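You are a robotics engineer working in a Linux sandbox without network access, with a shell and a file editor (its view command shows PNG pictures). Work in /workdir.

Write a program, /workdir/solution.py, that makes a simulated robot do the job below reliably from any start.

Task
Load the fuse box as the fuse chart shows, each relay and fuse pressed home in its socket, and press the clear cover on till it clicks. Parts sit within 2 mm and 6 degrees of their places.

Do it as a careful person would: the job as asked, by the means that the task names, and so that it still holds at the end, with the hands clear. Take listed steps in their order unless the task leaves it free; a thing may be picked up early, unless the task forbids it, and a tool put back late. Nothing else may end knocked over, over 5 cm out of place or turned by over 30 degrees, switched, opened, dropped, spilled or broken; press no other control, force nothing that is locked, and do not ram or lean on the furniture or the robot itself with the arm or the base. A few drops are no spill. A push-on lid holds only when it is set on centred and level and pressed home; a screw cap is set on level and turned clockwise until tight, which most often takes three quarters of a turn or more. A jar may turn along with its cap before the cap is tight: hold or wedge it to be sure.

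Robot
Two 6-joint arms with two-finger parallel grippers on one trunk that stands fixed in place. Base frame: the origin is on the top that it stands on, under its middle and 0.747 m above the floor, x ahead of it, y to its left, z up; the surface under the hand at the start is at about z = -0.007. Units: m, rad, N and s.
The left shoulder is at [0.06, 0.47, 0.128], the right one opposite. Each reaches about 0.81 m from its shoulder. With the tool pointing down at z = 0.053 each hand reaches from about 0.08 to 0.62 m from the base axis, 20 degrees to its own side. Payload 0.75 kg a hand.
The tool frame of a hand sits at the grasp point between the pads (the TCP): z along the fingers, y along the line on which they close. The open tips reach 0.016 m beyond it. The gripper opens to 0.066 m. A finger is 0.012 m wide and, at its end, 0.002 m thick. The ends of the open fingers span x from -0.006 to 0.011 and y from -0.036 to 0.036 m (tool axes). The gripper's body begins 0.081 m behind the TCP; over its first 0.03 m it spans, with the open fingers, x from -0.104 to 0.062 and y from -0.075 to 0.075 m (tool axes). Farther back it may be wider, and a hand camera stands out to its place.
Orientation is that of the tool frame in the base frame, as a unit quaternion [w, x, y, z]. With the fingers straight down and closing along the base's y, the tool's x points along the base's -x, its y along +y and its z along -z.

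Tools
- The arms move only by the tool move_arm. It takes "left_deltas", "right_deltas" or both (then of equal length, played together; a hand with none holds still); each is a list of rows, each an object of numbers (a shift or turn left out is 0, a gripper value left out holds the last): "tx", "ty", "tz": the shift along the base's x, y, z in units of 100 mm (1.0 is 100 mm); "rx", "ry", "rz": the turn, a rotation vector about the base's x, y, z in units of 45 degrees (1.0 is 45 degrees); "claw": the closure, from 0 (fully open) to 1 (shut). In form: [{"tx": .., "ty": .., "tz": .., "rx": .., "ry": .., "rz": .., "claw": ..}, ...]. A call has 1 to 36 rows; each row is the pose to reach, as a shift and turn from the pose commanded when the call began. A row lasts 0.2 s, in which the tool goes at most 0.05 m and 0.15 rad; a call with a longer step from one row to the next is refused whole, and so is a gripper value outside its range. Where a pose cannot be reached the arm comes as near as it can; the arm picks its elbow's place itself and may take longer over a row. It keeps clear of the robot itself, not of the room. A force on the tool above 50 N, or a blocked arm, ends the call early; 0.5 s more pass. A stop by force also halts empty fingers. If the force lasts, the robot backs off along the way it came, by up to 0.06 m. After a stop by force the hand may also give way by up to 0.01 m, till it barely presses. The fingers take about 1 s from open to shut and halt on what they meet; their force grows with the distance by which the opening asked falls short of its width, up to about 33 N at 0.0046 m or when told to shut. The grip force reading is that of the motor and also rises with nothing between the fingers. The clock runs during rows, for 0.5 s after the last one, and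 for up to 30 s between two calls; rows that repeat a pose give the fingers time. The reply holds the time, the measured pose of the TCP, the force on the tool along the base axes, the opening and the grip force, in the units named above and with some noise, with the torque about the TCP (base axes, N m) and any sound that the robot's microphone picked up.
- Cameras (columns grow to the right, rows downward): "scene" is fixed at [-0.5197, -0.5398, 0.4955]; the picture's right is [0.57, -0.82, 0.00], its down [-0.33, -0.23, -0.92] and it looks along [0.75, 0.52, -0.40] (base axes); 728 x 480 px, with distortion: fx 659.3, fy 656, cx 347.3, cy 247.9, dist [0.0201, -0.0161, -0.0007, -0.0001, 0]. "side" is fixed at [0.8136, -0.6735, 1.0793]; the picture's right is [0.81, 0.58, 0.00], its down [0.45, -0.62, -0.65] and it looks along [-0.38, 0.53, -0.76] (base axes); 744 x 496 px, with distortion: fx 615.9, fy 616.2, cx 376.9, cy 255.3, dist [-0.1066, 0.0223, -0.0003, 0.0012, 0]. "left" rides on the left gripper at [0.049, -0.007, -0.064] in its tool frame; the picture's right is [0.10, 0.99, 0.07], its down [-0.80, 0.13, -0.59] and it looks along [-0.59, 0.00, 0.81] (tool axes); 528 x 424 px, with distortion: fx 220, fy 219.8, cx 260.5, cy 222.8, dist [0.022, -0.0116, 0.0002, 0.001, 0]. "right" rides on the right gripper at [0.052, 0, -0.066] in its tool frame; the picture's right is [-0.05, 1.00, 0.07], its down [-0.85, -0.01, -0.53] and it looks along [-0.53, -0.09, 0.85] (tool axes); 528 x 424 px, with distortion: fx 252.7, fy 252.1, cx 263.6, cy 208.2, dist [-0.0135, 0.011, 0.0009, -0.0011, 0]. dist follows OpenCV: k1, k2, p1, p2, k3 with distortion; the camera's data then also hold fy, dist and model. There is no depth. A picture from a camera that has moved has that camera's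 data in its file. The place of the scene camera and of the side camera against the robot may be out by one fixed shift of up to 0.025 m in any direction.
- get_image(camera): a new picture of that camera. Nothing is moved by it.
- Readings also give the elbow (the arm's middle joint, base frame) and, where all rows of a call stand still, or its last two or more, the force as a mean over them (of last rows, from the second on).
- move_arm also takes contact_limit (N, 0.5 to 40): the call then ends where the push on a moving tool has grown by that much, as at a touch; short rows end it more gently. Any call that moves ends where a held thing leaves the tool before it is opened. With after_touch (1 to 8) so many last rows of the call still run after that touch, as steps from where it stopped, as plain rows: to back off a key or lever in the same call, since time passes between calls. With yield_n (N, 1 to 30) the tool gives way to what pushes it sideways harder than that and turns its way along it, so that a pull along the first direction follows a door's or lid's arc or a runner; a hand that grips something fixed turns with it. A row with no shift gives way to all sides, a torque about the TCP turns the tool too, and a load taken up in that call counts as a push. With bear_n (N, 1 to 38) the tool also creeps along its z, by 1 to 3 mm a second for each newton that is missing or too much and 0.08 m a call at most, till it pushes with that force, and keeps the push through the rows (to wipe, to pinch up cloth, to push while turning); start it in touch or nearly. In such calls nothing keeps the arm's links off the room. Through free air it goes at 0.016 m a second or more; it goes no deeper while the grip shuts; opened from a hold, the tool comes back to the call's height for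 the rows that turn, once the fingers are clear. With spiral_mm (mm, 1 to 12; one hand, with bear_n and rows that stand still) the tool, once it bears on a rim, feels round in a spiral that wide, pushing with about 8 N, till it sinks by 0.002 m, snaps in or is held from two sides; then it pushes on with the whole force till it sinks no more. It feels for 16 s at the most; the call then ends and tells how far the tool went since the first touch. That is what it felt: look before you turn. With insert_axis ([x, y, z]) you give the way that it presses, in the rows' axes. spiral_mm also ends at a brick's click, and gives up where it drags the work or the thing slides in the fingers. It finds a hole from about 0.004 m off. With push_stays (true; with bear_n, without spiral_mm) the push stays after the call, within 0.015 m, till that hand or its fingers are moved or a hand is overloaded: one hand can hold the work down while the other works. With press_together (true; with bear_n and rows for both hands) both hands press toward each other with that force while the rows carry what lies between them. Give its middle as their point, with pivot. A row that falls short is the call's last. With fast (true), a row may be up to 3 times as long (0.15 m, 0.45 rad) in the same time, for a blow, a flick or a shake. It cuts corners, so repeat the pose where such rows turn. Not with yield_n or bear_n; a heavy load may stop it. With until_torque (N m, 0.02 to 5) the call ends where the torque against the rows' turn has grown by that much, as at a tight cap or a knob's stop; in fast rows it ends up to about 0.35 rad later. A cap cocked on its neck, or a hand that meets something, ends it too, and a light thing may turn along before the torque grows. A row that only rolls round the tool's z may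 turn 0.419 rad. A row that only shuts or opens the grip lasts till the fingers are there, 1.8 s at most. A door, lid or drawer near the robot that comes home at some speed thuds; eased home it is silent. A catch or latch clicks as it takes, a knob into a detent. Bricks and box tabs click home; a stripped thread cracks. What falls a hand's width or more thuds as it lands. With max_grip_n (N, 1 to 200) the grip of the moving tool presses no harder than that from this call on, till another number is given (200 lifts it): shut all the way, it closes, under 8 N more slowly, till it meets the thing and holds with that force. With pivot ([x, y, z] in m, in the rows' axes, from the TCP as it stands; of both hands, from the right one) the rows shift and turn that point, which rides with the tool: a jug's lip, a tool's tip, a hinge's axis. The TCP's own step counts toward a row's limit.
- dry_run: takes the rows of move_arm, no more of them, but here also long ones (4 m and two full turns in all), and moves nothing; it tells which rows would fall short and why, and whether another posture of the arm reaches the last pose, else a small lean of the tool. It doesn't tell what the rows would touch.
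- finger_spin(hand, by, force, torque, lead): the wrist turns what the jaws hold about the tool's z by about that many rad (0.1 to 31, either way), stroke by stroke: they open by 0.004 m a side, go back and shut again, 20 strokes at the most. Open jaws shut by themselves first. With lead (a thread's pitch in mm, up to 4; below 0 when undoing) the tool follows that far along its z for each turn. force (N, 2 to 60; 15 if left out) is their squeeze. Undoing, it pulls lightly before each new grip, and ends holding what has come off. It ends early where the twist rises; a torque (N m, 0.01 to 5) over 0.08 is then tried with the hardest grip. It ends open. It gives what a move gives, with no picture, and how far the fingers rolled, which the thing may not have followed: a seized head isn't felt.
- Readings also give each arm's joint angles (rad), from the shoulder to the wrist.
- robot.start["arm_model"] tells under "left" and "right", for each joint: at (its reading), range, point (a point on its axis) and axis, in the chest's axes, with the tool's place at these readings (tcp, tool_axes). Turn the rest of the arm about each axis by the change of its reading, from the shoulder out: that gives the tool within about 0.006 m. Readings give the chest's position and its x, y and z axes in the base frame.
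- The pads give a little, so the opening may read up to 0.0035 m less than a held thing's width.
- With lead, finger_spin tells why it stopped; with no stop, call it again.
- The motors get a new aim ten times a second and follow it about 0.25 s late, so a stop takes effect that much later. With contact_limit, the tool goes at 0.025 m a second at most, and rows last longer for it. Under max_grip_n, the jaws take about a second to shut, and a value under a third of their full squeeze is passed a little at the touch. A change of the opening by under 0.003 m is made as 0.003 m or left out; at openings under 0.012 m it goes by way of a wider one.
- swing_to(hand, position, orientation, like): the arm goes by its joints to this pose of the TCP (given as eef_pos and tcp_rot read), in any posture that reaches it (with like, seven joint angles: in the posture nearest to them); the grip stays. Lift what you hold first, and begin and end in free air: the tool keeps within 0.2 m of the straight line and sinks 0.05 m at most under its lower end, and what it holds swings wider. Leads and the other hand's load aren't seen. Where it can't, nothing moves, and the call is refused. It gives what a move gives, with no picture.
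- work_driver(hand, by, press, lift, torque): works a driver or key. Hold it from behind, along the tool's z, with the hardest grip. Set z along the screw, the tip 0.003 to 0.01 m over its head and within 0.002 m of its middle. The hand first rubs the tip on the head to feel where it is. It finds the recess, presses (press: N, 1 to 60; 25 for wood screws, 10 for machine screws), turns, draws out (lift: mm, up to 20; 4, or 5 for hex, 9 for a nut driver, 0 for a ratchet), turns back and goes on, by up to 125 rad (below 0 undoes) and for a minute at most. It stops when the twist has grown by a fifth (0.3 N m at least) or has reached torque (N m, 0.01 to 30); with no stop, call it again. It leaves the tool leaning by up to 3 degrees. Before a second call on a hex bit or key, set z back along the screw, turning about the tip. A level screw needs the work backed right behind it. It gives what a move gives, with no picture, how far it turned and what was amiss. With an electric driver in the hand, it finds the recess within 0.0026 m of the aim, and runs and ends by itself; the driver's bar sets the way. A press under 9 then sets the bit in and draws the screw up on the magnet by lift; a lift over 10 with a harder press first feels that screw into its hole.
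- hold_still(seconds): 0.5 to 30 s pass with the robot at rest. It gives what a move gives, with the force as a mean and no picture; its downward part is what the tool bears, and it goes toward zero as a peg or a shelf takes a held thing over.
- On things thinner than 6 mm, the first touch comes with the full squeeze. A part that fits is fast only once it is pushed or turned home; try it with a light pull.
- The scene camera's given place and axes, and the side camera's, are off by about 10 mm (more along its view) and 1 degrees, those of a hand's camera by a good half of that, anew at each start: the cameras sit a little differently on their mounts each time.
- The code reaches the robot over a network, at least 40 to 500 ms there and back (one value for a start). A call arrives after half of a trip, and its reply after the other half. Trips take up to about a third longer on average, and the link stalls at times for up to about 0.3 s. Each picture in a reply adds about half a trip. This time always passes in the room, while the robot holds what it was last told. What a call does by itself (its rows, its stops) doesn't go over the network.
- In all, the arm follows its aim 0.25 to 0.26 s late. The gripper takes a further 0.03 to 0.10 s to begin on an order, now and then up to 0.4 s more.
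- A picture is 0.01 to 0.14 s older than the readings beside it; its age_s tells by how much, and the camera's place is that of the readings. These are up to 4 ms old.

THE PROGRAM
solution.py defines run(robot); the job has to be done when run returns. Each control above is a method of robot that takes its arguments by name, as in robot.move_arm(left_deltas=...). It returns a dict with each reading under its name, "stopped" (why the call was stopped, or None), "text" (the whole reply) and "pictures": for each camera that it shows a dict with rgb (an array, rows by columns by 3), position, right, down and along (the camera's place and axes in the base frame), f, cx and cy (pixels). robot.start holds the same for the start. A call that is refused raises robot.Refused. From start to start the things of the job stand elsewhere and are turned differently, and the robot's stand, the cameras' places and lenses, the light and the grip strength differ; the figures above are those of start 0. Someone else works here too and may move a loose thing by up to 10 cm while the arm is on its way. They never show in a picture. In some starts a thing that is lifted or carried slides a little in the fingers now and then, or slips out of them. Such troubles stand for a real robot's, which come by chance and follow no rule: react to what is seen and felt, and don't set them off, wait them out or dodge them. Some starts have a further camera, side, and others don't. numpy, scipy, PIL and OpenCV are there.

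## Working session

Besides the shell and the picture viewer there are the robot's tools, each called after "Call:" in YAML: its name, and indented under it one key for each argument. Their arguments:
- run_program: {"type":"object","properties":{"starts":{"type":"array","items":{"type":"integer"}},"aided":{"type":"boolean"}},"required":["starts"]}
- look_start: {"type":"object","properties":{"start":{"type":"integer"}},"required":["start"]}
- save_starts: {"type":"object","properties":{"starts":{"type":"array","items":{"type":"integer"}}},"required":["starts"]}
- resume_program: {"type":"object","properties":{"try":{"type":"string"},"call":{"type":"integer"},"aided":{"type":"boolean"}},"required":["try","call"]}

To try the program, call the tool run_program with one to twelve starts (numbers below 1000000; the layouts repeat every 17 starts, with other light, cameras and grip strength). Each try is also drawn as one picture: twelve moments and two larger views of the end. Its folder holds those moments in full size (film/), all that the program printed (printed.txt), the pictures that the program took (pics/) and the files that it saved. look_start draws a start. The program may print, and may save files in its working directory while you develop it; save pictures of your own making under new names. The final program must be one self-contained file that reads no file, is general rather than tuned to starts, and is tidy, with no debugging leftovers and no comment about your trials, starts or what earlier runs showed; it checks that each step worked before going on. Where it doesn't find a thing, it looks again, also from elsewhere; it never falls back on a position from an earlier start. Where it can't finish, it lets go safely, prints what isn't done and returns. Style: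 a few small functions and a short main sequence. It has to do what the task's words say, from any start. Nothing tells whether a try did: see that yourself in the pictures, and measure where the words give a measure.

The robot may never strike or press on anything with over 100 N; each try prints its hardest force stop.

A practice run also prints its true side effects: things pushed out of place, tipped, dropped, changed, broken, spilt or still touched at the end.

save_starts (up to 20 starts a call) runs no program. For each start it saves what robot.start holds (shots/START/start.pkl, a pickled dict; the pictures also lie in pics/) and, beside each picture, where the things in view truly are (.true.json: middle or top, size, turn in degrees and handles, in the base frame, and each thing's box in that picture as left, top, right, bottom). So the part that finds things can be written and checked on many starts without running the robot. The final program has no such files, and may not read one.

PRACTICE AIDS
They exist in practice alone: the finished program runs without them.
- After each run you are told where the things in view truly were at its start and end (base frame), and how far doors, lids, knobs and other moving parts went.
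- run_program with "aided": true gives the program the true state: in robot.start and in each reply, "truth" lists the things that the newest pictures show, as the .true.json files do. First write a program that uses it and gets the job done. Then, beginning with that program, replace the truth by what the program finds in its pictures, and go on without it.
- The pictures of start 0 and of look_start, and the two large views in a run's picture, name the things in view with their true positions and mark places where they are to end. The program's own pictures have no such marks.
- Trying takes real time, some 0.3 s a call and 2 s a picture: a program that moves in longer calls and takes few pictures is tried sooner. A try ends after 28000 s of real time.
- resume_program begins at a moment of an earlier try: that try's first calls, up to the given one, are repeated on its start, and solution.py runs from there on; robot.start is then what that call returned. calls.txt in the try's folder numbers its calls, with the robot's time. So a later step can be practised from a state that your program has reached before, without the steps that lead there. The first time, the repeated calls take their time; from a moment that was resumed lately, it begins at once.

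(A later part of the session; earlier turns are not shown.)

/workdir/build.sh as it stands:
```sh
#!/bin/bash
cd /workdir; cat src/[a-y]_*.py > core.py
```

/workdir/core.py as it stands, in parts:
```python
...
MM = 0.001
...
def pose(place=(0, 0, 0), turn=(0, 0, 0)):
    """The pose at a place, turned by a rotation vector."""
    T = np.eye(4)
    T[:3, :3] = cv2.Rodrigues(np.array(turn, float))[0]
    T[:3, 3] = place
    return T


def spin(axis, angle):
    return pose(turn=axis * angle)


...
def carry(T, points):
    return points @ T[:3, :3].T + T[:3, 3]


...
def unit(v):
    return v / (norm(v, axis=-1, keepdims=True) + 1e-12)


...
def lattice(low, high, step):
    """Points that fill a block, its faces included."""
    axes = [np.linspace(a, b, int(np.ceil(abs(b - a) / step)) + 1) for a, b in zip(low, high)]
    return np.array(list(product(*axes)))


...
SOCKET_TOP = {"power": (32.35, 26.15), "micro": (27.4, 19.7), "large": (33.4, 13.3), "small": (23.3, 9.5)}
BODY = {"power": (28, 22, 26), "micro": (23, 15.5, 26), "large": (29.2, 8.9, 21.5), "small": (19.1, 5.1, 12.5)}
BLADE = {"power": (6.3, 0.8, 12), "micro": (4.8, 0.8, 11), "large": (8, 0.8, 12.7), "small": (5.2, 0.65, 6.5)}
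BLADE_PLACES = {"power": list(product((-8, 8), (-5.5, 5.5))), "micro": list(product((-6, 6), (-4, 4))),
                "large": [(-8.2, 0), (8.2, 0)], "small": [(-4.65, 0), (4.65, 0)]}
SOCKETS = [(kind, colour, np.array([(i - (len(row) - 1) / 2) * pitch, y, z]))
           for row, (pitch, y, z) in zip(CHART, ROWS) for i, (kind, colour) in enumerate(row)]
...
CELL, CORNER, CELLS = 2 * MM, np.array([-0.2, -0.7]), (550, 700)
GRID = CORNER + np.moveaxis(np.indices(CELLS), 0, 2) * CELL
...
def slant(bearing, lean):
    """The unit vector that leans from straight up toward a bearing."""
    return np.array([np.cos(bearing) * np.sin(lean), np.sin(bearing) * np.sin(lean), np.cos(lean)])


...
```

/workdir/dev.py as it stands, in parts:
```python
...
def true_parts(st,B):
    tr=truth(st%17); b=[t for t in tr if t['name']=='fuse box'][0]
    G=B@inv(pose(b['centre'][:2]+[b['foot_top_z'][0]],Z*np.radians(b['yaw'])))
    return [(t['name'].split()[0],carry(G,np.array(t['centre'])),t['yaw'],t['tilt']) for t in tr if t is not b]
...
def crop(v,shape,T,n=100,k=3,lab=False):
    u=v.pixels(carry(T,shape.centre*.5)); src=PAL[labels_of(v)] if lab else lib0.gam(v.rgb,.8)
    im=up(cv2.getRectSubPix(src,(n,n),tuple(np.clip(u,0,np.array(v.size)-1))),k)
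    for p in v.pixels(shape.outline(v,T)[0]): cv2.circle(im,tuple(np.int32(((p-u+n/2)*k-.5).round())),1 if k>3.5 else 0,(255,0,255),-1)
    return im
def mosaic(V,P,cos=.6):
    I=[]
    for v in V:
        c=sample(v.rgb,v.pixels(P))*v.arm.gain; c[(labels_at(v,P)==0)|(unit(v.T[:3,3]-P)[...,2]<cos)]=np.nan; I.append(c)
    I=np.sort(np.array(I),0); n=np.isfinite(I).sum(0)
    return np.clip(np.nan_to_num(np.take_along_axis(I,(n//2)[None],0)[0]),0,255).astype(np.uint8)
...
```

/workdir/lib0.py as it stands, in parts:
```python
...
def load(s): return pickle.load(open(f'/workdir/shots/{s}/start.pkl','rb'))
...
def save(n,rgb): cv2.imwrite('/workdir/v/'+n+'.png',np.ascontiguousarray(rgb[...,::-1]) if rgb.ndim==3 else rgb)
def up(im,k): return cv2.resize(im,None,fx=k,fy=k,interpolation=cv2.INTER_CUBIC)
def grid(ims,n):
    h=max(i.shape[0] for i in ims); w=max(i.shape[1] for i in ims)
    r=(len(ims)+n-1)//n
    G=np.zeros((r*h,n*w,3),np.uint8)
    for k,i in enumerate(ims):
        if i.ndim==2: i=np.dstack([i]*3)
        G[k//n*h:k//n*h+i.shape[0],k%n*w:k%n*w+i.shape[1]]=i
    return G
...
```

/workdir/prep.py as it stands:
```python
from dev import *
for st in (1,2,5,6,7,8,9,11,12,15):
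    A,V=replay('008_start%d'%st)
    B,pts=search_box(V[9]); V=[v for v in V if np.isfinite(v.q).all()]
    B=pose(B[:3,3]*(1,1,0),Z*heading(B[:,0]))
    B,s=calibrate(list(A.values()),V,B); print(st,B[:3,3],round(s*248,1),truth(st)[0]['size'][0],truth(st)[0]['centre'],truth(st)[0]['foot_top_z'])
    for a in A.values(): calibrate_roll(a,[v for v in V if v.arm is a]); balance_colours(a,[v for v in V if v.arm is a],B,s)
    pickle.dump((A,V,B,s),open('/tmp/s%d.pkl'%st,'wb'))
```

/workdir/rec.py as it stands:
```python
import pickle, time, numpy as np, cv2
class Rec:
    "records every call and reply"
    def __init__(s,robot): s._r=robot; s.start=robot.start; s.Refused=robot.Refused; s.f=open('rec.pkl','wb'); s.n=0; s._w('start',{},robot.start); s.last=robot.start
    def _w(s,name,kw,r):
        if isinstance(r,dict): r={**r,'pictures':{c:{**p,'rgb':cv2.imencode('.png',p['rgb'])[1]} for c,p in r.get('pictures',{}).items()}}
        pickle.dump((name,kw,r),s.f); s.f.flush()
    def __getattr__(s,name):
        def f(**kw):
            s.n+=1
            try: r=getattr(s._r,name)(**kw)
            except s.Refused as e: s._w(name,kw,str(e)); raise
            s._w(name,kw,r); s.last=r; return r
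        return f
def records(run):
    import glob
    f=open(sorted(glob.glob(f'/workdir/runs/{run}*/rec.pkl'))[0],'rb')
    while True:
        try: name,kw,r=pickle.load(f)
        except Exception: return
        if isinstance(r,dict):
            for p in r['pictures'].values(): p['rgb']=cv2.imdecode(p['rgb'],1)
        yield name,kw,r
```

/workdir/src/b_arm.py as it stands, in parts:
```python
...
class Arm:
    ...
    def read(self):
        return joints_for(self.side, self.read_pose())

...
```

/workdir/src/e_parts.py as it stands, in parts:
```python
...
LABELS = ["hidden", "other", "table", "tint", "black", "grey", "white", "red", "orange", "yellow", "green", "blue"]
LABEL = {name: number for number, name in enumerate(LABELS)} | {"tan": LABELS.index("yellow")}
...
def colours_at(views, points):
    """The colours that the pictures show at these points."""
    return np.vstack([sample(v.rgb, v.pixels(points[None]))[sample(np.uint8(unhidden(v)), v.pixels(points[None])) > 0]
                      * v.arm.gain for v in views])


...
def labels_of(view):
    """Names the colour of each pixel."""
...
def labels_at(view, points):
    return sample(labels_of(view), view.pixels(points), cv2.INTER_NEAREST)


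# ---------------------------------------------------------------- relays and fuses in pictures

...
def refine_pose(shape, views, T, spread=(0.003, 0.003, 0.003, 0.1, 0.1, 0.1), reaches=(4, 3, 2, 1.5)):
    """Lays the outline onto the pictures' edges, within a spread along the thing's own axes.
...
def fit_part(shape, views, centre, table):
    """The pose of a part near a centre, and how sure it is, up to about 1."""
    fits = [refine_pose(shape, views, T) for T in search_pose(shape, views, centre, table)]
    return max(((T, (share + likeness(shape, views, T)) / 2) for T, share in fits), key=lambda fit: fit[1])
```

View /workdir/v/a.png

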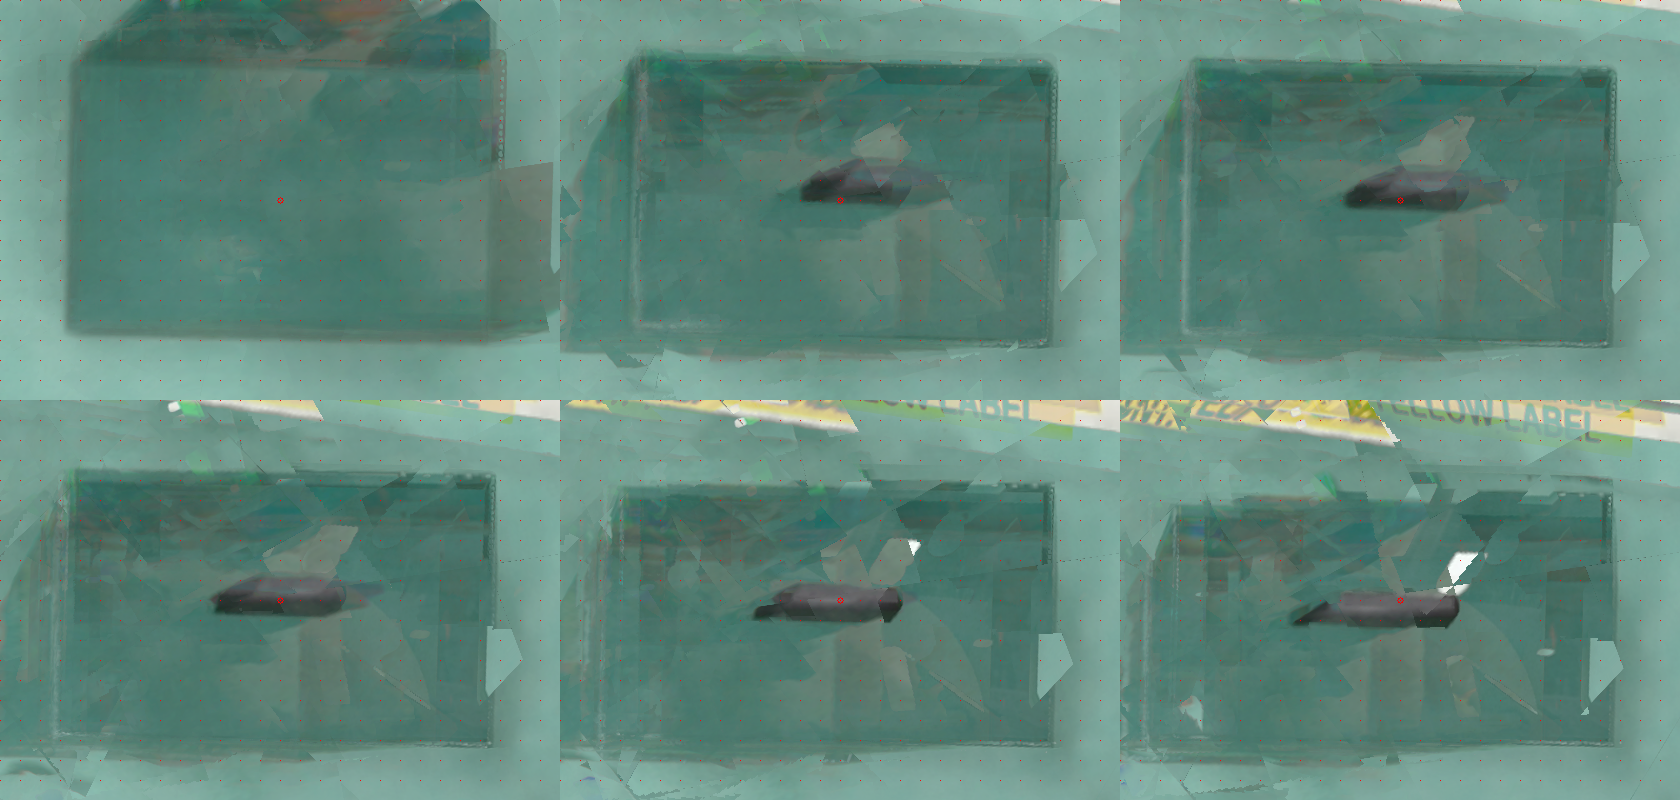

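```bash
cd /workdir && python - <<'E'
s=open('src/e_parts.py').read()
i=s.index('# ---------------------------------------------------------------- relays and fuses in pictures'); j=s.index('LYING = ')
s=s[:i]+'''# ---------------------------------------------------------------- things in pictures

def worth(rest=-1, **scores):
    """What each colour counts where a block should show."""
    return np.array([({"hidden": 0} | scores).get(name, rest) for name in LABELS], np.float32)


class Shape:
    """A thing as upright blocks, each given by x, y, foot, width, depth and height in mm, and by its colours."""

    def __init__(self, blocks, scale):
        numbers = np.array([block[:6] for block in blocks]) * MM * scale
        self.halves, self.worths = numbers[:, 3:] / 2, np.array([block[6] for block in blocks])
        self.middles = numbers[:, :3] + self.halves * Z
        self.corners = self.middles[:, None] + self.halves[:, None] * list(product((-1, 1), repeat=3))
        self.alike = np.all(self.worths[:, None] == self.worths, 2)
        self.patches, self.edges = ([np.array(c) for c in zip(*rows)] for rows in (self.list_patches(), self.list_edges()))

    def list_patches(self):
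        """Small pieces of the outer surface: middle, normal times area, and block."""
        for (block, half), axis, s in product(enumerate(self.halves), np.eye(3), (-1, 1)):
            counts = np.where(axis, 1, np.ceil(half * 5.5 / self.halves.max())).astype(int)
            area = 4 * half.prod() / (half @ axis) / counts.prod()
            for index in np.ndindex(*counts * (half[axis == 0].min() > MM / 2)):
                middle = self.middles[block] + half * ((2 * np.array(index) + 1) / counts - 1 + s * axis)
                if not np.all(abs(middle + s * axis * 1e-5 - self.middles) < self.halves, 1).any():
                    yield middle, s * axis * area, block

    def list_edges(self):
        """Points on the edges, with the way along, the way outward and the block."""
        for (block, half), k, a, b in product(enumerate(self.halves), range(3), (-1, 1), (-1, 1)):
            along, u, v = np.roll(np.eye(3), -k, 0)
            count = int(half[k] * 16 / self.halves.max())
            for t in (np.arange(count) - (count - 1) / 2) * 1.5 / max(count, 1):
                yield self.middles[block] + half * (a * u + b * v + t * along), along, a * u + b * v, block

    def likeness(self, views, turns, places):
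        """How well the pictures' colours suit each of many poses, about 1 for the right one."""
        points, normals, blocks = self.patches
        points, normals = points @ turns.transpose(0, 2, 1) + places[:, None], normals @ turns.transpose(0, 2, 1)
        total = 0
        for view in views:
            area = np.maximum(normals @ unit(view.T[:3, 3] - places[0]), 0)
            total = total + (area * self.worths[blocks, labels_at(view, points)]).sum(1)
        return total / len(views) / (0.33 * norm(self.patches[1], axis=1).sum())

    def outline(self, view, T):
        """The edge points that stand against another colour in this picture, the ways along and outward."""
        points, along, outward, blocks = self.edges
        to_eye = unit(carry(inv(T), view.T[:3, 3]) - points)[:, None] + 1e-9
        ends = (self.middles + self.halves * [[[[-1]]], [[[1]]]] - (points + outward * 0.1 * MM)[:, None]) / to_eye
        enter, leave = ends.min(0).max(2), ends.max(0).min(2)
        keep = ~np.any((enter < leave) & ((leave > 0) | self.alike[blocks]), 1)
        keep &= labels_at(view, carry(T, points)[None])[0] != LABEL["hidden"]
        return carry(T, points[keep]), along[keep] @ T[:3, :3].T, outward[keep] @ T[:3, :3].T


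class Part(Shape):
    """A relay or fuse: x across its width, z toward its head, the origin where the blades begin."""

    def __init__(self, kind, colour, scale):
        (w, t, h), own, length = BODY[kind], LABELS[LABEL[colour]], BLADE[kind][2]
        if kind in ("power", "micro"):
            dark, metal = worth(black=1, tint=0.3, yellow=0), worth(yellow=2, orange=1, **{own: 0})
            can = dark if own == "black" else worth(grey=1, other=0, white=-0.5, black=-0.3, yellow=-0.3)
            blocks = [(0, 0, 0, w, t, 2.4, dark), (0, 0, 2.4, w - 0.6, t - 0.6, h - 2.4, can)]
        else:
            plastic, metal = worth(grey=-0.5, white=-0.5, **{own: 1}), worth(grey=1, white=0.3, other=0, **{own: 0})
            blocks = [(0, 0, 0, w - 1.2, t - 1.2, h - 2, plastic), (0, 0, h - 2, w, t, 2, plastic)]
        super().__init__(blocks + [(x, y, -length, *BLADE[kind], metal) for x, y in BLADE_PLACES[kind]], scale)
        self.kind, self.colour, self.T, self.seated = kind, colour, None, False
        self.size, self.blade = np.array(BODY[kind]) * MM * scale, length * MM * scale
        self.centre = Z * self.size[2] / 2


'''+s[j:]
open('src/e_parts.py','w').write(s)
E
cat > src/f_bench.py <<'E'
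# ---------------------------------------------------------------- what stands where

COVER, HANDLE = (212, 136, 53), (52, 12, 25)
RACKS = [((214, 164), [("power", 60 * i, 56) for i in (-1, 0, 1)] + [("micro", 30 * i, 6) for i in (-1, 1)]
          + [("large", 42 * i, -41) for i in range(-2, 3)]),
         ((216, 71), [("small", 34 * (i - 2.5), 3) for i in range(6)])]


def votes(views, z):
    """For each colour, a map of the share of the pictures that show it at this height."""
    tally, cells = np.zeros((len(LABELS), *CELLS), np.float32), np.indices(CELLS)
    for view in views:
        warp = view.K @ inv(view.T)[:3] @ [[0, CELL, CORNER[0]], [CELL, 0, CORNER[1]], [0, 0, z], [0, 0, 1]]
        labels = cv2.warpPerspective(labels_of(view), warp, CELLS[::-1], flags=cv2.WARP_INVERSE_MAP)
        slope = ((GRID - view.T[:2, 3])**2).sum(2) / (view.T[2, 3] - z)**2
        ahead = warp[2, 0] * cells[1] + warp[2, 1] * cells[0] + warp[2, 2] > 0
        tally[labels, *cells] += ahead / (1 + slope)**3
    return dict(zip(LABELS[1:], tally[1:] / (tally[1:].sum(0) + 0.05)))


def best_views(views, point, count=6):
    """The nearest and steepest pictures that show a point."""
    showing = [v for v in views if labels_at(v, point + lattice((-.015, -.015, 0), (.015, .015, 0), 1)[None]).all()]
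    return sorted(showing, key=lambda v: norm((v.T[:3, 3] - point) * (2, 2, 1)))[:count]


def find_slab(evidence, size, z):
    """The level pose at which a rectangle covers most of a map."""
    best = (-np.inf, None)
    for angle in np.radians(np.arange(0, 180, 3)):
        patch = np.zeros((81, 81), np.float32)
        corners = carry(spin(Z, angle), lattice(-size / 2, size / 2, 1))[:, 1::-1] / CELL / 2 + 40
        cv2.fillConvexPoly(patch, cv2.convexHull(np.int32(corners * 16)), 1, shift=4)
        _, cover, _, at = cv2.minMaxLoc(cv2.filter2D(np.float32(evidence[::2, ::2]), -1, patch / patch.sum()))
        if cover > best[0]:
            best = cover, pose((*GRID[2 * at[1], 2 * at[0]], z), Z * angle)
    return best[1]


def raise_heights(heights, shape, T):
    """Enters a thing into a map of heights."""
    for corners in carry(T, shape.corners):
        patch = np.zeros(CELLS, np.uint8)
        cv2.fillConvexPoly(patch, cv2.convexHull(np.int32((corners[:, :2] - CORNER)[:, ::-1] / CELL * 16)), 1, shift=4)
        np.maximum(heights, corners[:, 2].max(), out=heights, where=patch > 0)
    return heights


def robot_heights():
    """The arms' bases and the camera's pole."""
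    off = abs(abs(GRID - (0.06, 0)) - (0, 0.47))
    base, pole = norm(off, axis=2), norm(np.maximum(GRID, (0, -1)), axis=2)
    return np.select([pole < 0.035, pole < 0.058, base < 0.075, (off.max(2) < 0.1) & (off.sum(2) < 0.145), off.max(2) < 0.11],
                     [0.5, 0.07, 0.2, 0.022, 0.002], -1)


class Bench:
    """The table and all that is on it."""

    def __init__(self, arms, box, scale):
        self.arms, self.box, self.scale, self.table = arms, box, scale, box[2, 3]
        self.parts = [Part(kind, colour, scale) for kind, colour, _ in SOCKETS]
        self.body = Shape([(0, 0, 0, 216, 140, 31, worth()), (0, 0, 0, 248, 26, 5, worth())]
                          + [(x, y, 0, *SOCKET_TOP[kind], z, worth()) for kind, _, (x, y, z) in SOCKETS], scale)
        self.cover = Shape([(0, 0, 0, *COVER, worth(0, tint=1, table=-1)), (0, 0, COVER[2], *HANDLE, worth(black=1))], scale)

    def level(self):
        return np.full(CELLS, self.table, np.float32)

    def take_stock(self, views):
        """Finds the signs, racks, cover and loose parts in the pictures."""
        floor = votes(views, self.table)
        self.bare = floor["table"] + floor["tint"] > 0.4
        box = raise_heights(self.level(), self.body, self.box)
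        slab = find_slab((floor["tint"] - 3 * floor["table"]) * (box == box.min()), np.array(COVER) * MM * self.scale, self.table)
        self.cover.T = self.settle(self.cover, views, slab)
        self.fixed = np.max([box, robot_heights(), self.sign_heights(floor)], 0)
        white = votes(views, self.table + 0.01)
        white = np.where(self.fixed > self.table + 0.02, -1, white["white"] + white["grey"] - 2 * white["table"])
        for size, sockets in RACKS:
            rack = raise_heights(self.level(), *self.find_rack(views, white, size, sockets))
            white[rack > rack.min()], self.fixed = -1, np.maximum(self.fixed, rack)
        self.find_parts(views)

    def settle(self, shape, views, T):
        """Refines the pose of a big thing that stands level."""
        near = best_views(views, T[:3, 3], 8)
        return refine_pose(shape, near, T, (0.02, 0.02, 1e-4, 1e-3, 1e-3, 0.1), (8, 5, 3, 2))[0]

    def sign_heights(self, floor):
        """The signs lean back from where the table is last seen."""
        seen = ndimage.binary_opening(floor["table"] + floor["tint"] > 0.3, np.ones((3, 3)))
        pieces, _ = ndimage.label(ndimage.binary_opening(~seen & (GRID[..., 0] > 0.36), np.ones((25, 25))))
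        sign = np.isin(pieces, pieces[-1]) & (pieces > 0)
        rise = np.minimum(np.cumsum(np.maximum.accumulate(sign), 0) * CELL * 1.9, 0.32)
        return self.table + ndimage.maximum_filter1d(rise, 9, 1)

    def find_rack(self, views, white, size, sockets):
        shape = Shape([(0, 0, 0, *size, 10, worth())]
                      + [(x, y, 10, *SOCKET_TOP[kind], BLADE[kind][2] + 1.5, worth()) for kind, x, y in sockets], self.scale)
        T = self.settle(shape, views, find_slab(white, shape.halves[0] * 2, self.table))
        slots = np.array([(x + a, y + b, BLADE[kind][2] + 11.5) for kind, x, y in sockets for a, b in BLADE_PLACES[kind]])
        near = best_views(views, T[:3, 3])
        return shape, min(T, T @ spin(Z, np.pi), key=lambda T: colours_at(near, carry(T, slots * MM * self.scale)).mean())

    def spots(self, levels, colour):
        """Where a part of this colour may be."""
        maps = np.array([ndimage.uniform_filter(level[colour], 7 if colour in ("black", "grey") else 4)
                         for level in levels.values()])
        evidence = maps.max(0) * (raise_heights(self.fixed.copy(), self.cover, self.cover.T) < self.table + 0.028)
        if colour in ("black", "grey"):
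            evidence *= ndimage.maximum_filter(np.max([level["yellow"] for level in levels.values()], 0), 25) > 0.35
        evidence = ndimage.gaussian_filter(evidence, 2)
        for _ in range(12):
            i, j = np.unravel_index(evidence.argmax(), CELLS)
            if evidence[i, j] > 0.15:
                around = maps[:, i - 8:i + 9, j - 8:j + 9]
                yield np.r_[GRID[i, j], list(levels)[(around**3).sum((1, 2)).argmax()]]
            evidence[norm(GRID - GRID[i, j], axis=2) < 0.02] = 0

    def find_parts(self, views):
        """Gives each loose part the best fit that no surer one overlaps."""
        loose = [part for part in self.parts if not part.seated]
        levels = {z: votes(views, z) for z in self.table + np.array([4, 13, 22, 32]) * MM}
        fits = [(*fit_part(part, best_views(views, spot), spot, self.table), part)
                for part in {(p.kind, LABEL[p.colour]): p for p in loose}.values()
                for spot in self.spots(levels, LABELS[LABEL[part.colour]]) if best_views(views, spot)]
        for part in loose:
            part.T = None
        for T, sure, like in sorted(fits, key=lambda fit: -fit[1]):
            unfound = [p for p in loose if p.T is None and (p.kind, LABEL[p.colour]) == (like.kind, LABEL[like.colour])]
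            apart = all(norm(carry(p.T, p.centre) - carry(T, like.centre)) > 0.35 * (p.size[0] + like.size[0])
                        for p in loose if p.T is not None)
            if sure > 0.35 and unfound and apart:
                unfound[0].T = T
                unfound[0].sure = sure  # DEV
            elif apart and sure > 0.3: print('  spare', like.kind, like.colour, round(sure, 2), T[:3, 3].round(3))  # DEV


E
./build.sh; OMP_NUM_THREADS=1 python prep.py > /dev/null
cat > t.py <<'E'
from dev import *
ims=[];bad=[]
for st in map(int,sys.argv[1:]):
    A,V,B,s=pickle.load(open('/tmp/s%d.pkl'%st,'rb')); t=time.time()
    b=Bench(list(A.values()),B,s); b.take_stock(V); P=true_parts(st,B); out=[]
    H=raise_heights(b.fixed.copy(),b.cover,b.cover.T)
    for p in b.parts:
        if p.T is None: out.append('MISSING %s %s'%(p.kind,p.colour)); continue
        raise_heights(H,p,p.T); c=carry(p.T,Z*(p.size[2]-p.blade)/2); k,ct,yaw,tilt=min(P,key=lambda t:norm(t[1]-c))
        e=np.degrees(np.arccos(slant(np.radians(yaw-90),np.radians(tilt))@p.T[:3,2]))
        if norm(ct-c)>.007 or e>7 or k!=p.kind or p.sure<.6:
            out.append('%s %s %.2f %.0fmm %.0fdeg'%(p.kind,p.colour,p.sure,norm(ct-c)*1e3,e)); bad.append(crop(best_views(V,c)[0],p,p.T,50,4))
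    print(st,round(time.time()-t,1),out)
    m=mosaic(V,np.dstack([GRID,np.full(CELLS,B[2,3]+.01)])); lv=np.digitize(H-B[2,3],[.003,.015,.035,.06,.1,.2]).astype(np.uint8); m[cv2.dilate(lv,np.ones((2,2)))>lv]=(255,0,255); ims.append(up(m[480:50:-1,650:50:-1],1.1))
save('a'+sys.argv[1],grid(ims+[grid(bad[:6],3)],3))
E
export OMP_NUM_THREADS=1; python t.py 1 2 5 6 7 > /tmp/o1 2>&1 & python t.py 8 9 11 12 15; wait; cat /tmp/o1
```

```text
  spare small yellow 0.67 [ 0.542 -0.171  0.013]
  spare small yellow 0.67 [ 0.54  -0.213  0.014]
  spare small yellow 0.66 [ 0.539 -0.315  0.011]
  spare small yellow 0.66 [ 0.544 -0.194  0.009]
  spare small yellow 0.65 [ 0.539 -0.26   0.013]
  spare small yellow 0.64 [ 0.539 -0.238  0.015]
  spare small yellow 0.63 [ 0.539 -0.272  0.013]
  spare large red 0.61 [-0.199  0.151  0.024]
  spare large red 0.6 [-0.196  0.151  0.025]
  spare large yellow 0.58 [ 0.549 -0.188  0.005]
  spare small red 0.57 [-0.178  0.131  0.027]
  spare large yellow 0.57 [ 0.548 -0.233  0.005]
  spare small yellow 0.57 [ 0.226 -0.133  0.006]
  spare small red 0.57 [-0.21   0.144  0.005]
  spare large yellow 0.57 [ 0.549 -0.169  0.005]
  spare large red 0.57 [-0.212  0.16   0.013]
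  spare large yellow 0.57 [ 0.548 -0.222  0.004]
  spare large yellow 0.55 [ 0.539 -0.277  0.013]
  spare large yellow 0.54 [ 0.549 -0.31   0.004]
  spare small red 0.54 [-0.213  0.135  0.017]
  spare small green 0.53 [0.425 0.487 0.003]
  spare small green 0.53 [0.424 0.473 0.009]
  spare small green 0.52 [0.426 0.485 0.002]
  spare large yellow 0.51 [ 0.55  -0.26   0.023]
  spare large red 0.51 [-0.182  0.117  0.033]
  spare small green 0.45 [0.414 0.457 0.012]
  spare power black 0.43 [0.588 0.21  0.032]
  spare small red 0.41 [-0.203  0.121  0.008]
  spare micro grey 0.35 [ 0.553 -0.382  0.041]
  spare power black 0.33 [ 0.297 -0.086  0.008]
  spare power black 0.33 [0.293 0.12  0.031]
8 27.3 ['large green 0.43 3mm 1deg', 'small red 0.79 147mm 138deg', 'small green 0.72 2mm 8deg', 'small yellow 0.71 84mm 107deg']
  spare small yellow 0.64 [ 0.505 -0.376  0.012]
  spare small yellow 0.64 [ 0.508 -0.352  0.008]
  spare small yellow 0.64 [ 0.514 -0.262  0.011]
  spare small yellow 0.64 [ 0.508 -0.336  0.011]
  spare small yellow 0.63 [ 0.512 -0.291  0.01 ]
  spare large yellow 0.63 [ 0.52  -0.267  0.003]
  spare small yellow 0.62 [ 0.519 -0.199  0.011]
  spare small yellow 0.62 [ 0.51  -0.309  0.009]
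  spare small yellow 0.61 [ 0.515 -0.396 -0.001]
  spare large yellow 0.61 [ 0.521 -0.197  0.006]
  spare large yellow 0.6 [ 0.518 -0.29   0.003]
  spare small green 0.59 [ 0.164  0.357 -0.   ]
  spare large yellow 0.59 [ 0.506 -0.402  0.008]
  spare large yellow 0.59 [ 0.514 -0.336  0.003]
  spare large yellow 0.58 [ 0.513 -0.356  0.003]
  spare large yellow 0.57 [ 0.506 -0.382  0.007]
  spare small yellow 0.57 [ 0.339 -0.41  -0.003]
  spare small green 0.56 [0.16  0.346 0.004]
  spare large yellow 0.56 [ 0.512 -0.31   0.007]
  spare power black 0.51 [0.601 0.214 0.033]
  spare power black 0.43 [0.369 0.12  0.001]
  spare power black 0.42 [ 0.359 -0.08   0.003]
  spare power black 0.41 [ 0.39   0.104 -0.008]
  spare large red 0.37 [ 0.562 -0.54   0.019]
  spare micro grey 0.34 [-0.083 -0.2    0.024]
  spare micro grey 0.34 [-0.085 -0.214  0.023]
  spare large red 0.31 [ 0.577 -0.557  0.013]
9 27.6 ['micro grey 0.59 3mm 2deg', 'large green 0.54 4mm 18deg', 'small green 0.73 2mm 16deg', 'small yellow 0.65 184mm 15deg', 'small red 0.61 145mm 93deg']
  spare small yellow 0.64 [ 0.591 -0.277  0.025]
  spare small yellow 0.64 [ 0.573 -0.118  0.021]
  spare small yellow 0.63 [ 0.572 -0.131  0.023]
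  spare small yellow 0.62 [ 0.585 -0.254  0.029]
  spare small yellow 0.62 [ 0.587 -0.314  0.03 ]
  spare small yellow 0.61 [ 0.583 -0.176  0.031]
  spare small yellow 0.61 [ 0.573 -0.212  0.026]
  spare small yellow 0.61 [ 0.573 -0.155  0.021]
  spare large yellow 0.61 [ 0.578 -0.271  0.016]
  spare large yellow 0.59 [ 0.581 -0.136  0.012]
  spare large yellow 0.59 [ 0.582 -0.254  0.012]
  spare large yellow 0.58 [ 0.582 -0.176  0.011]
  spare large yellow 0.57 [ 0.582 -0.151  0.012]
  spare large yellow 0.56 [ 0.579 -0.331  0.017]
  spare small yellow 0.55 [ 0.592 -0.339  0.022]
  spare large yellow 0.54 [ 0.571 -0.112  0.021]
  spare large orange 0.53 [0.345 0.694 0.035]
  spare large orange 0.52 [0.55  0.705 0.019]
  spare large orange 0.51 [0.605 0.699 0.011]
  spare power black 0.49 [0.583 0.261 0.039]
  spare large orange 0.48 [0.539 0.703 0.032]
  spare large orange 0.46 [0.355 0.684 0.01 ]
  spare large orange 0.45 [0.525 0.688 0.013]
  spare large orange 0.45 [0.395 0.687 0.013]
  spare large orange 0.32 [0.505 0.674 0.008]
  spare power black 0.31 [ 0.484 -0.023  0.013]
11 25.7 ['power black 0.54 3mm 4deg', 'small red 0.66 53mm 45deg', 'MISSING small green', 'small tan 0.67 134mm 156deg', 'small yellow 0.66 65mm 23deg', 'small red 0.51 3mm 2deg']
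  spare small yellow 0.66 [ 0.54  -0.215  0.021]
  spare small yellow 0.64 [ 0.522 -0.319  0.019]
  spare small yellow 0.64 [ 0.556 -0.187  0.022]
  spare small yellow 0.64 [ 0.531 -0.277  0.02 ]
  spare small yellow 0.64 [ 0.538 -0.274  0.02 ]
  spare small yellow 0.63 [ 0.536 -0.236  0.022]
  spare small yellow 0.59 [ 0.566 -0.106  0.02 ]
  spare large yellow 0.59 [ 0.547 -0.189  0.012]
  spare large yellow 0.58 [ 0.53  -0.283  0.014]
  spare large yellow 0.58 [ 0.545 -0.211  0.013]
  spare large yellow 0.57 [ 0.561 -0.111  0.008]
  spare large yellow 0.57 [ 0.537 -0.271  0.012]
  spare small yellow 0.57 [ 0.52  -0.335  0.021]
  spare large yellow 0.57 [ 0.524 -0.341  0.01 ]
  spare large yellow 0.56 [ 0.53  -0.315  0.01 ]
  spare large yellow 0.56 [ 0.54  -0.227  0.014]
  spare power black 0.46 [ 0.141 -0.37   0.024]
  spare power black 0.45 [ 0.126 -0.359  0.024]
  spare power black 0.41 [ 0.208 -0.001  0.012]
  spare power black 0.4 [0.242 0.196 0.001]
  spare power black 0.38 [0.618 0.294 0.034]
  spare small yellow 0.38 [-0.096 -0.188  0.003]
  spare micro grey 0.32 [-0.079 -0.199  0.025]
  spare power black 0.3 [0.349 0.697 0.034]
12 25.9 ['micro grey 0.51 2mm 2deg', 'power black 0.58 3mm 1deg', 'large yellow 0.65 3mm 16deg', 'large green 0.48 2mm 4deg', 'small red 0.75 91mm 23deg', 'MISSING small green', 'small tan 0.78 1mm 13deg', 'small yellow 0.68 75mm 56deg', 'small red 0.64 1mm 9deg']
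  spare small yellow 0.66 [ 0.55  -0.233  0.026]
  spare large yellow 0.66 [ 0.564 -0.319  0.009]
  spare small yellow 0.66 [ 0.539 -0.256  0.024]
  spare small yellow 0.64 [ 0.58  -0.328  0.019]
  spare large yellow 0.64 [ 0.542 -0.247  0.013]
  spare small yellow 0.64 [ 0.529 -0.162  0.03 ]
  spare large yellow 0.64 [ 0.506 -0.119  0.014]
  spare small yellow 0.64 [ 0.556 -0.319  0.025]
  spare large yellow 0.61 [ 0.584 -0.337  0.023]
  spare small yellow 0.59 [ 0.514 -0.13   0.033]
  spare small yellow 0.58 [0.255 0.634 0.019]
  spare large yellow 0.57 [ 0.554 -0.23   0.021]
  spare large yellow 0.57 [ 0.531 -0.158  0.023]
  spare small yellow 0.56 [0.236 0.632 0.02 ]
  spare small yellow 0.54 [0.282 0.646 0.012]
  spare micro grey 0.51 [0.166 0.551 0.019]
  spare large yellow 0.5 [0.222 0.633 0.019]
  spare large yellow 0.5 [0.258 0.641 0.026]
  spare large yellow 0.49 [0.28  0.653 0.028]
  spare power black 0.42 [ 0.327 -0.079  0.009]
  spare power black 0.42 [ 0.125 -0.091  0.008]
  spare power black 0.4 [0.44  0.216 0.028]
  spare power black 0.34 [0.202 0.601 0.016]
  spare power black 0.32 [0.3   0.638 0.016]
  spare small blue 0.32 [0.083 0.235 0.003]
  spare micro grey 0.31 [ 0.584 -0.364  0.015]
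15 27.1 ['micro grey 0.57 4mm 4deg', 'small green 0.78 1mm 12deg', 'small blue 0.63 1mm 14deg', 'small tan 0.69 176mm 17deg', 'small yellow 0.67 148mm 7deg', 'small red 0.74 156mm 78deg']
  spare large yellow 0.69 [ 0.559 -0.33   0.008]
  spare large yellow 0.69 [ 0.559 -0.316  0.008]
  spare large yellow 0.69 [ 0.559 -0.244  0.011]
  spare large yellow 0.69 [ 0.553 -0.286  0.015]
  spare large yellow 0.66 [ 0.559 -0.223  0.011]
  spare large yellow 0.66 [ 0.557 -0.263  0.012]
  spare large red 0.66 [-0.151 -0.07   0.011]
  spare small yellow 0.64 [ 0.555 -0.261  0.012]
  spare small yellow 0.64 [ 0.553 -0.33   0.013]
  spare small red 0.64 [-0.148 -0.074  0.013]
  spare large yellow 0.64 [ 0.56  -0.173  0.011]
  spare large yellow 0.64 [ 0.554 -0.381  0.012]
  spare small yellow 0.63 [ 0.556 -0.311  0.011]
  spare small yellow 0.63 [ 0.556 -0.243  0.012]
  spare small yellow 0.62 [ 0.554 -0.22   0.02 ]
  spare large red 0.61 [-0.166 -0.07   0.002]
  spare small yellow 0.61 [ 0.558 -0.193  0.015]
  spare small red 0.6 [ 0.076 -0.336 -0.002]
  spare large yellow 0.59 [ 0.559 -0.192  0.011]
  spare small yellow 0.58 [ 0.561 -0.168  0.009]
  spare small yellow 0.58 [0.274 0.625 0.012]
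  spare small yellow 0.57 [ 0.553 -0.38   0.007]
  spare large red 0.57 [-0.173 -0.073 -0.003]
  spare small red 0.55 [-0.195 -0.067 -0.003]
  spare small red 0.55 [-0.153 -0.087  0.035]
  spare small red 0.53 [-0.175 -0.079  0.008]
  spare small red 0.53 [-0.203 -0.093  0.004]
  spare large yellow 0.53 [0.269 0.627 0.016]
  spare large red 0.49 [-0.203 -0.089  0.008]
  spare power black 0.44 [0.525 0.236 0.034]
  spare power black 0.39 [0.259 0.065 0.006]
  spare power black 0.38 [0.25  0.064 0.005]
  spare power black 0.37 [ 0.278 -0.131  0.004]
  spare micro grey 0.33 [ 0.558 -0.409  0.02 ]
  spare power black 0.32 [ 0.286 -0.127  0.007]
  spare micro grey 0.32 [-0.09  -0.171  0.   ]
  spare micro grey 0.32 [ 0.563 -0.416  0.016]
1 26.4 ['small red 0.74 137mm 82deg', 'small tan 0.68 257mm 106deg', 'small yellow 0.65 260mm 77deg', 'small red 0.64 335mm 77deg']
  spare large yellow 0.64 [ 0.523 -0.303  0.012]
  spare small yellow 0.63 [ 0.524 -0.292  0.015]
  spare small yellow 0.63 [ 0.525 -0.172  0.016]
  spare small yellow 0.63 [ 0.514 -0.198  0.016]
  spare small yellow 0.62 [ 0.52  -0.317  0.023]
  spare small yellow 0.62 [ 0.51  -0.146  0.015]
  spare large yellow 0.61 [ 0.527 -0.323  0.01 ]
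  spare large yellow 0.61 [ 0.521 -0.239  0.01 ]
  spare small yellow 0.61 [ 0.518 -0.242  0.013]
  spare large yellow 0.6 [ 0.516 -0.196  0.012]
  spare small yellow 0.6 [ 0.524 -0.333  0.013]
  spare large yellow 0.59 [ 0.512 -0.147  0.011]
  spare large yellow 0.59 [ 0.525 -0.336  0.013]
  spare small yellow 0.56 [ 0.507 -0.128  0.019]
  spare large yellow 0.55 [ 0.511 -0.132  0.013]
  spare large yellow 0.52 [ 0.512 -0.165  0.015]
  spare small yellow 0.49 [-0.1   -0.111  0.003]
  spare power black 0.42 [0.589 0.292 0.037]
  spare power black 0.39 [ 0.301 -0.073  0.009]
  spare large yellow 0.38 [-0.083 -0.11   0.001]
2 26.4 ['micro grey 0.58 2mm 4deg', 'micro grey 0.43 1mm 6deg', 'small red 0.81 77mm 93deg', 'small tan 0.64 243mm 116deg', 'small yellow 0.64 197mm 60deg', 'small red 0.55 2mm 1deg']
  spare large yellow 0.67 [ 0.538 -0.317  0.013]
  spare large yellow 0.67 [ 0.538 -0.292  0.014]
  spare large yellow 0.66 [ 0.536 -0.335  0.015]
  spare small yellow 0.65 [ 0.533 -0.178  0.018]
  spare small yellow 0.64 [ 0.535 -0.158  0.015]
  spare small yellow 0.64 [ 0.536 -0.222  0.015]
  spare small yellow 0.64 [ 0.535 -0.338  0.016]
  spare large yellow 0.64 [ 0.536 -0.173  0.011]
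  spare large yellow 0.64 [ 0.536 -0.142  0.013]
  spare large yellow 0.63 [ 0.533 -0.156  0.016]
  spare large yellow 0.62 [ 0.536 -0.227  0.014]
  spare large yellow 0.62 [ 0.534 -0.12   0.015]
  spare small yellow 0.61 [ 0.536 -0.238  0.017]
  spare small yellow 0.61 [ 0.54  -0.107  0.026]
  spare small yellow 0.61 [ 0.535 -0.297  0.015]
  spare small yellow 0.61 [ 0.534 -0.136  0.014]
  spare small yellow 0.6 [ 0.533 -0.322  0.025]
  spare large yellow 0.59 [ 0.536 -0.241  0.014]
  spare small blue 0.53 [0.401 0.457 0.009]
  spare micro grey 0.52 [0.533 0.293 0.022]
  spare micro grey 0.51 [ 0.539 -0.106  0.021]
  spare small blue 0.51 [0.403 0.458 0.009]
  spare power black 0.48 [0.533 0.242 0.034]
  spare small blue 0.47 [0.4   0.467 0.006]
  spare micro grey 0.44 [0.532 0.314 0.029]
  spare micro grey 0.43 [0.533 0.259 0.016]
  spare micro grey 0.4 [0.536 0.273 0.013]
  spare power black 0.38 [ 0.282 -0.105  0.007]
  spare micro grey 0.38 [0.529 0.377 0.006]
  spare power black 0.37 [0.256 0.092 0.01 ]
  spare power black 0.35 [0.294 0.646 0.01 ]
  spare large red 0.34 [0.301 0.413 0.005]
  spare micro grey 0.34 [0.528 0.418 0.007]
  spare large red 0.32 [0.3   0.413 0.003]
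  spare power black 0.3 [-0.055  0.038  0.001]
5 25.7 ['micro grey 0.58 1mm 0deg', 'micro grey 0.53 155mm 149deg', 'power black 0.53 1mm 1deg', 'large blue 0.39 7mm 49deg', 'MISSING large red', 'small tan 0.66 99mm 52deg', 'small yellow 0.65 119mm 44deg', 'small red 0.63 75mm 127deg']
  spare small yellow 0.66 [ 0.487 -0.183  0.02 ]
  spare small yellow 0.65 [ 0.497 -0.372  0.019]
  spare small yellow 0.65 [ 0.498 -0.297  0.021]
  spare small yellow 0.65 [ 0.484 -0.325  0.014]
  spare small yellow 0.65 [ 0.487 -0.202  0.017]
  spare small yellow 0.64 [ 0.497 -0.361  0.019]
  spare small yellow 0.62 [ 0.486 -0.222  0.018]
  spare small yellow 0.58 [ 0.489 -0.163  0.016]
  spare large yellow 0.57 [ 0.49  -0.292  0.01 ]
  spare large yellow 0.56 [ 0.49  -0.212  0.012]
  spare large yellow 0.55 [ 0.487 -0.222  0.015]
  spare large yellow 0.55 [ 0.505 -0.332  0.015]
  spare large yellow 0.53 [ 0.492 -0.191  0.011]
  spare large yellow 0.52 [ 0.481 -0.363  0.016]
  spare large yellow 0.52 [ 0.483 -0.374  0.014]
  spare large yellow 0.51 [ 0.499 -0.277  0.023]
  spare large yellow 0.5 [ 0.491 -0.173  0.012]
  spare power black 0.48 [0.518 0.228 0.036]
  spare power black 0.47 [-0.126 -0.102  0.042]
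  spare micro grey 0.41 [ 0.49  -0.401  0.017]
  spare power black 0.41 [ 0.304 -0.12   0.007]
  spare power black 0.39 [0.298 0.091 0.009]
  spare power black 0.38 [ 0.306 -0.117  0.009]
  spare power black 0.32 [0.288 0.09  0.011]
  spare micro grey 0.3 [ 0.501 -0.447  0.042]
6 28.6 ['small red 0.69 172mm 47deg', 'small green 0.73 2mm 8deg', 'small yellow 0.68 135mm 114deg', 'MISSING small red']
  spare small yellow 0.65 [ 0.564 -0.104  0.02 ]
  spare small yellow 0.65 [ 0.572 -0.156  0.014]
  spare small yellow 0.64 [ 0.562 -0.094  0.02 ]
  spare small yellow 0.63 [ 0.573 -0.2    0.018]
  spare small yellow 0.63 [ 0.574 -0.218  0.02 ]
  spare small yellow 0.62 [ 0.575 -0.123  0.025]
  spare large yellow 0.62 [ 0.577 -0.198  0.016]
  spare small yellow 0.62 [ 0.594 -0.269  0.028]
  spare large yellow 0.61 [ 0.579 -0.214  0.016]
  spare small yellow 0.61 [ 0.572 -0.239  0.026]
  spare large yellow 0.6 [ 0.563 -0.083  0.017]
  spare small yellow 0.59 [ 0.565 -0.044  0.025]
  spare large yellow 0.57 [ 0.568 -0.122  0.014]
  spare large yellow 0.57 [ 0.561 -0.059  0.015]
  spare large yellow 0.56 [ 0.564 -0.105  0.018]
  spare large yellow 0.54 [ 0.578 -0.258  0.023]
  spare large yellow 0.52 [ 0.573 -0.237  0.027]
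  spare power black 0.52 [0.157 0.367 0.019]
  spare power black 0.49 [0.552 0.302 0.037]
  spare power black 0.48 [0.154 0.38  0.011]
  spare power black 0.46 [0.558 0.152 0.037]
  spare power black 0.44 [ 0.571 -0.255  0.026]
  spare power black 0.41 [0.492 0.672 0.013]
  spare micro grey 0.4 [ 0.562 -0.038  0.02 ]
  spare micro grey 0.37 [ 0.564 -0.038  0.021]
  spare micro grey 0.32 [ 0.594 -0.328  0.026]
  spare power black 0.31 [ 0.32 -0.08  0.01]
7 28.2 ['large orange 0.73 2mm 110deg', 'small red 0.80 46mm 178deg', 'small green 0.61 3mm 27deg', 'small blue 0.86 3mm 12deg', 'small yellow 0.66 126mm 32deg']
```

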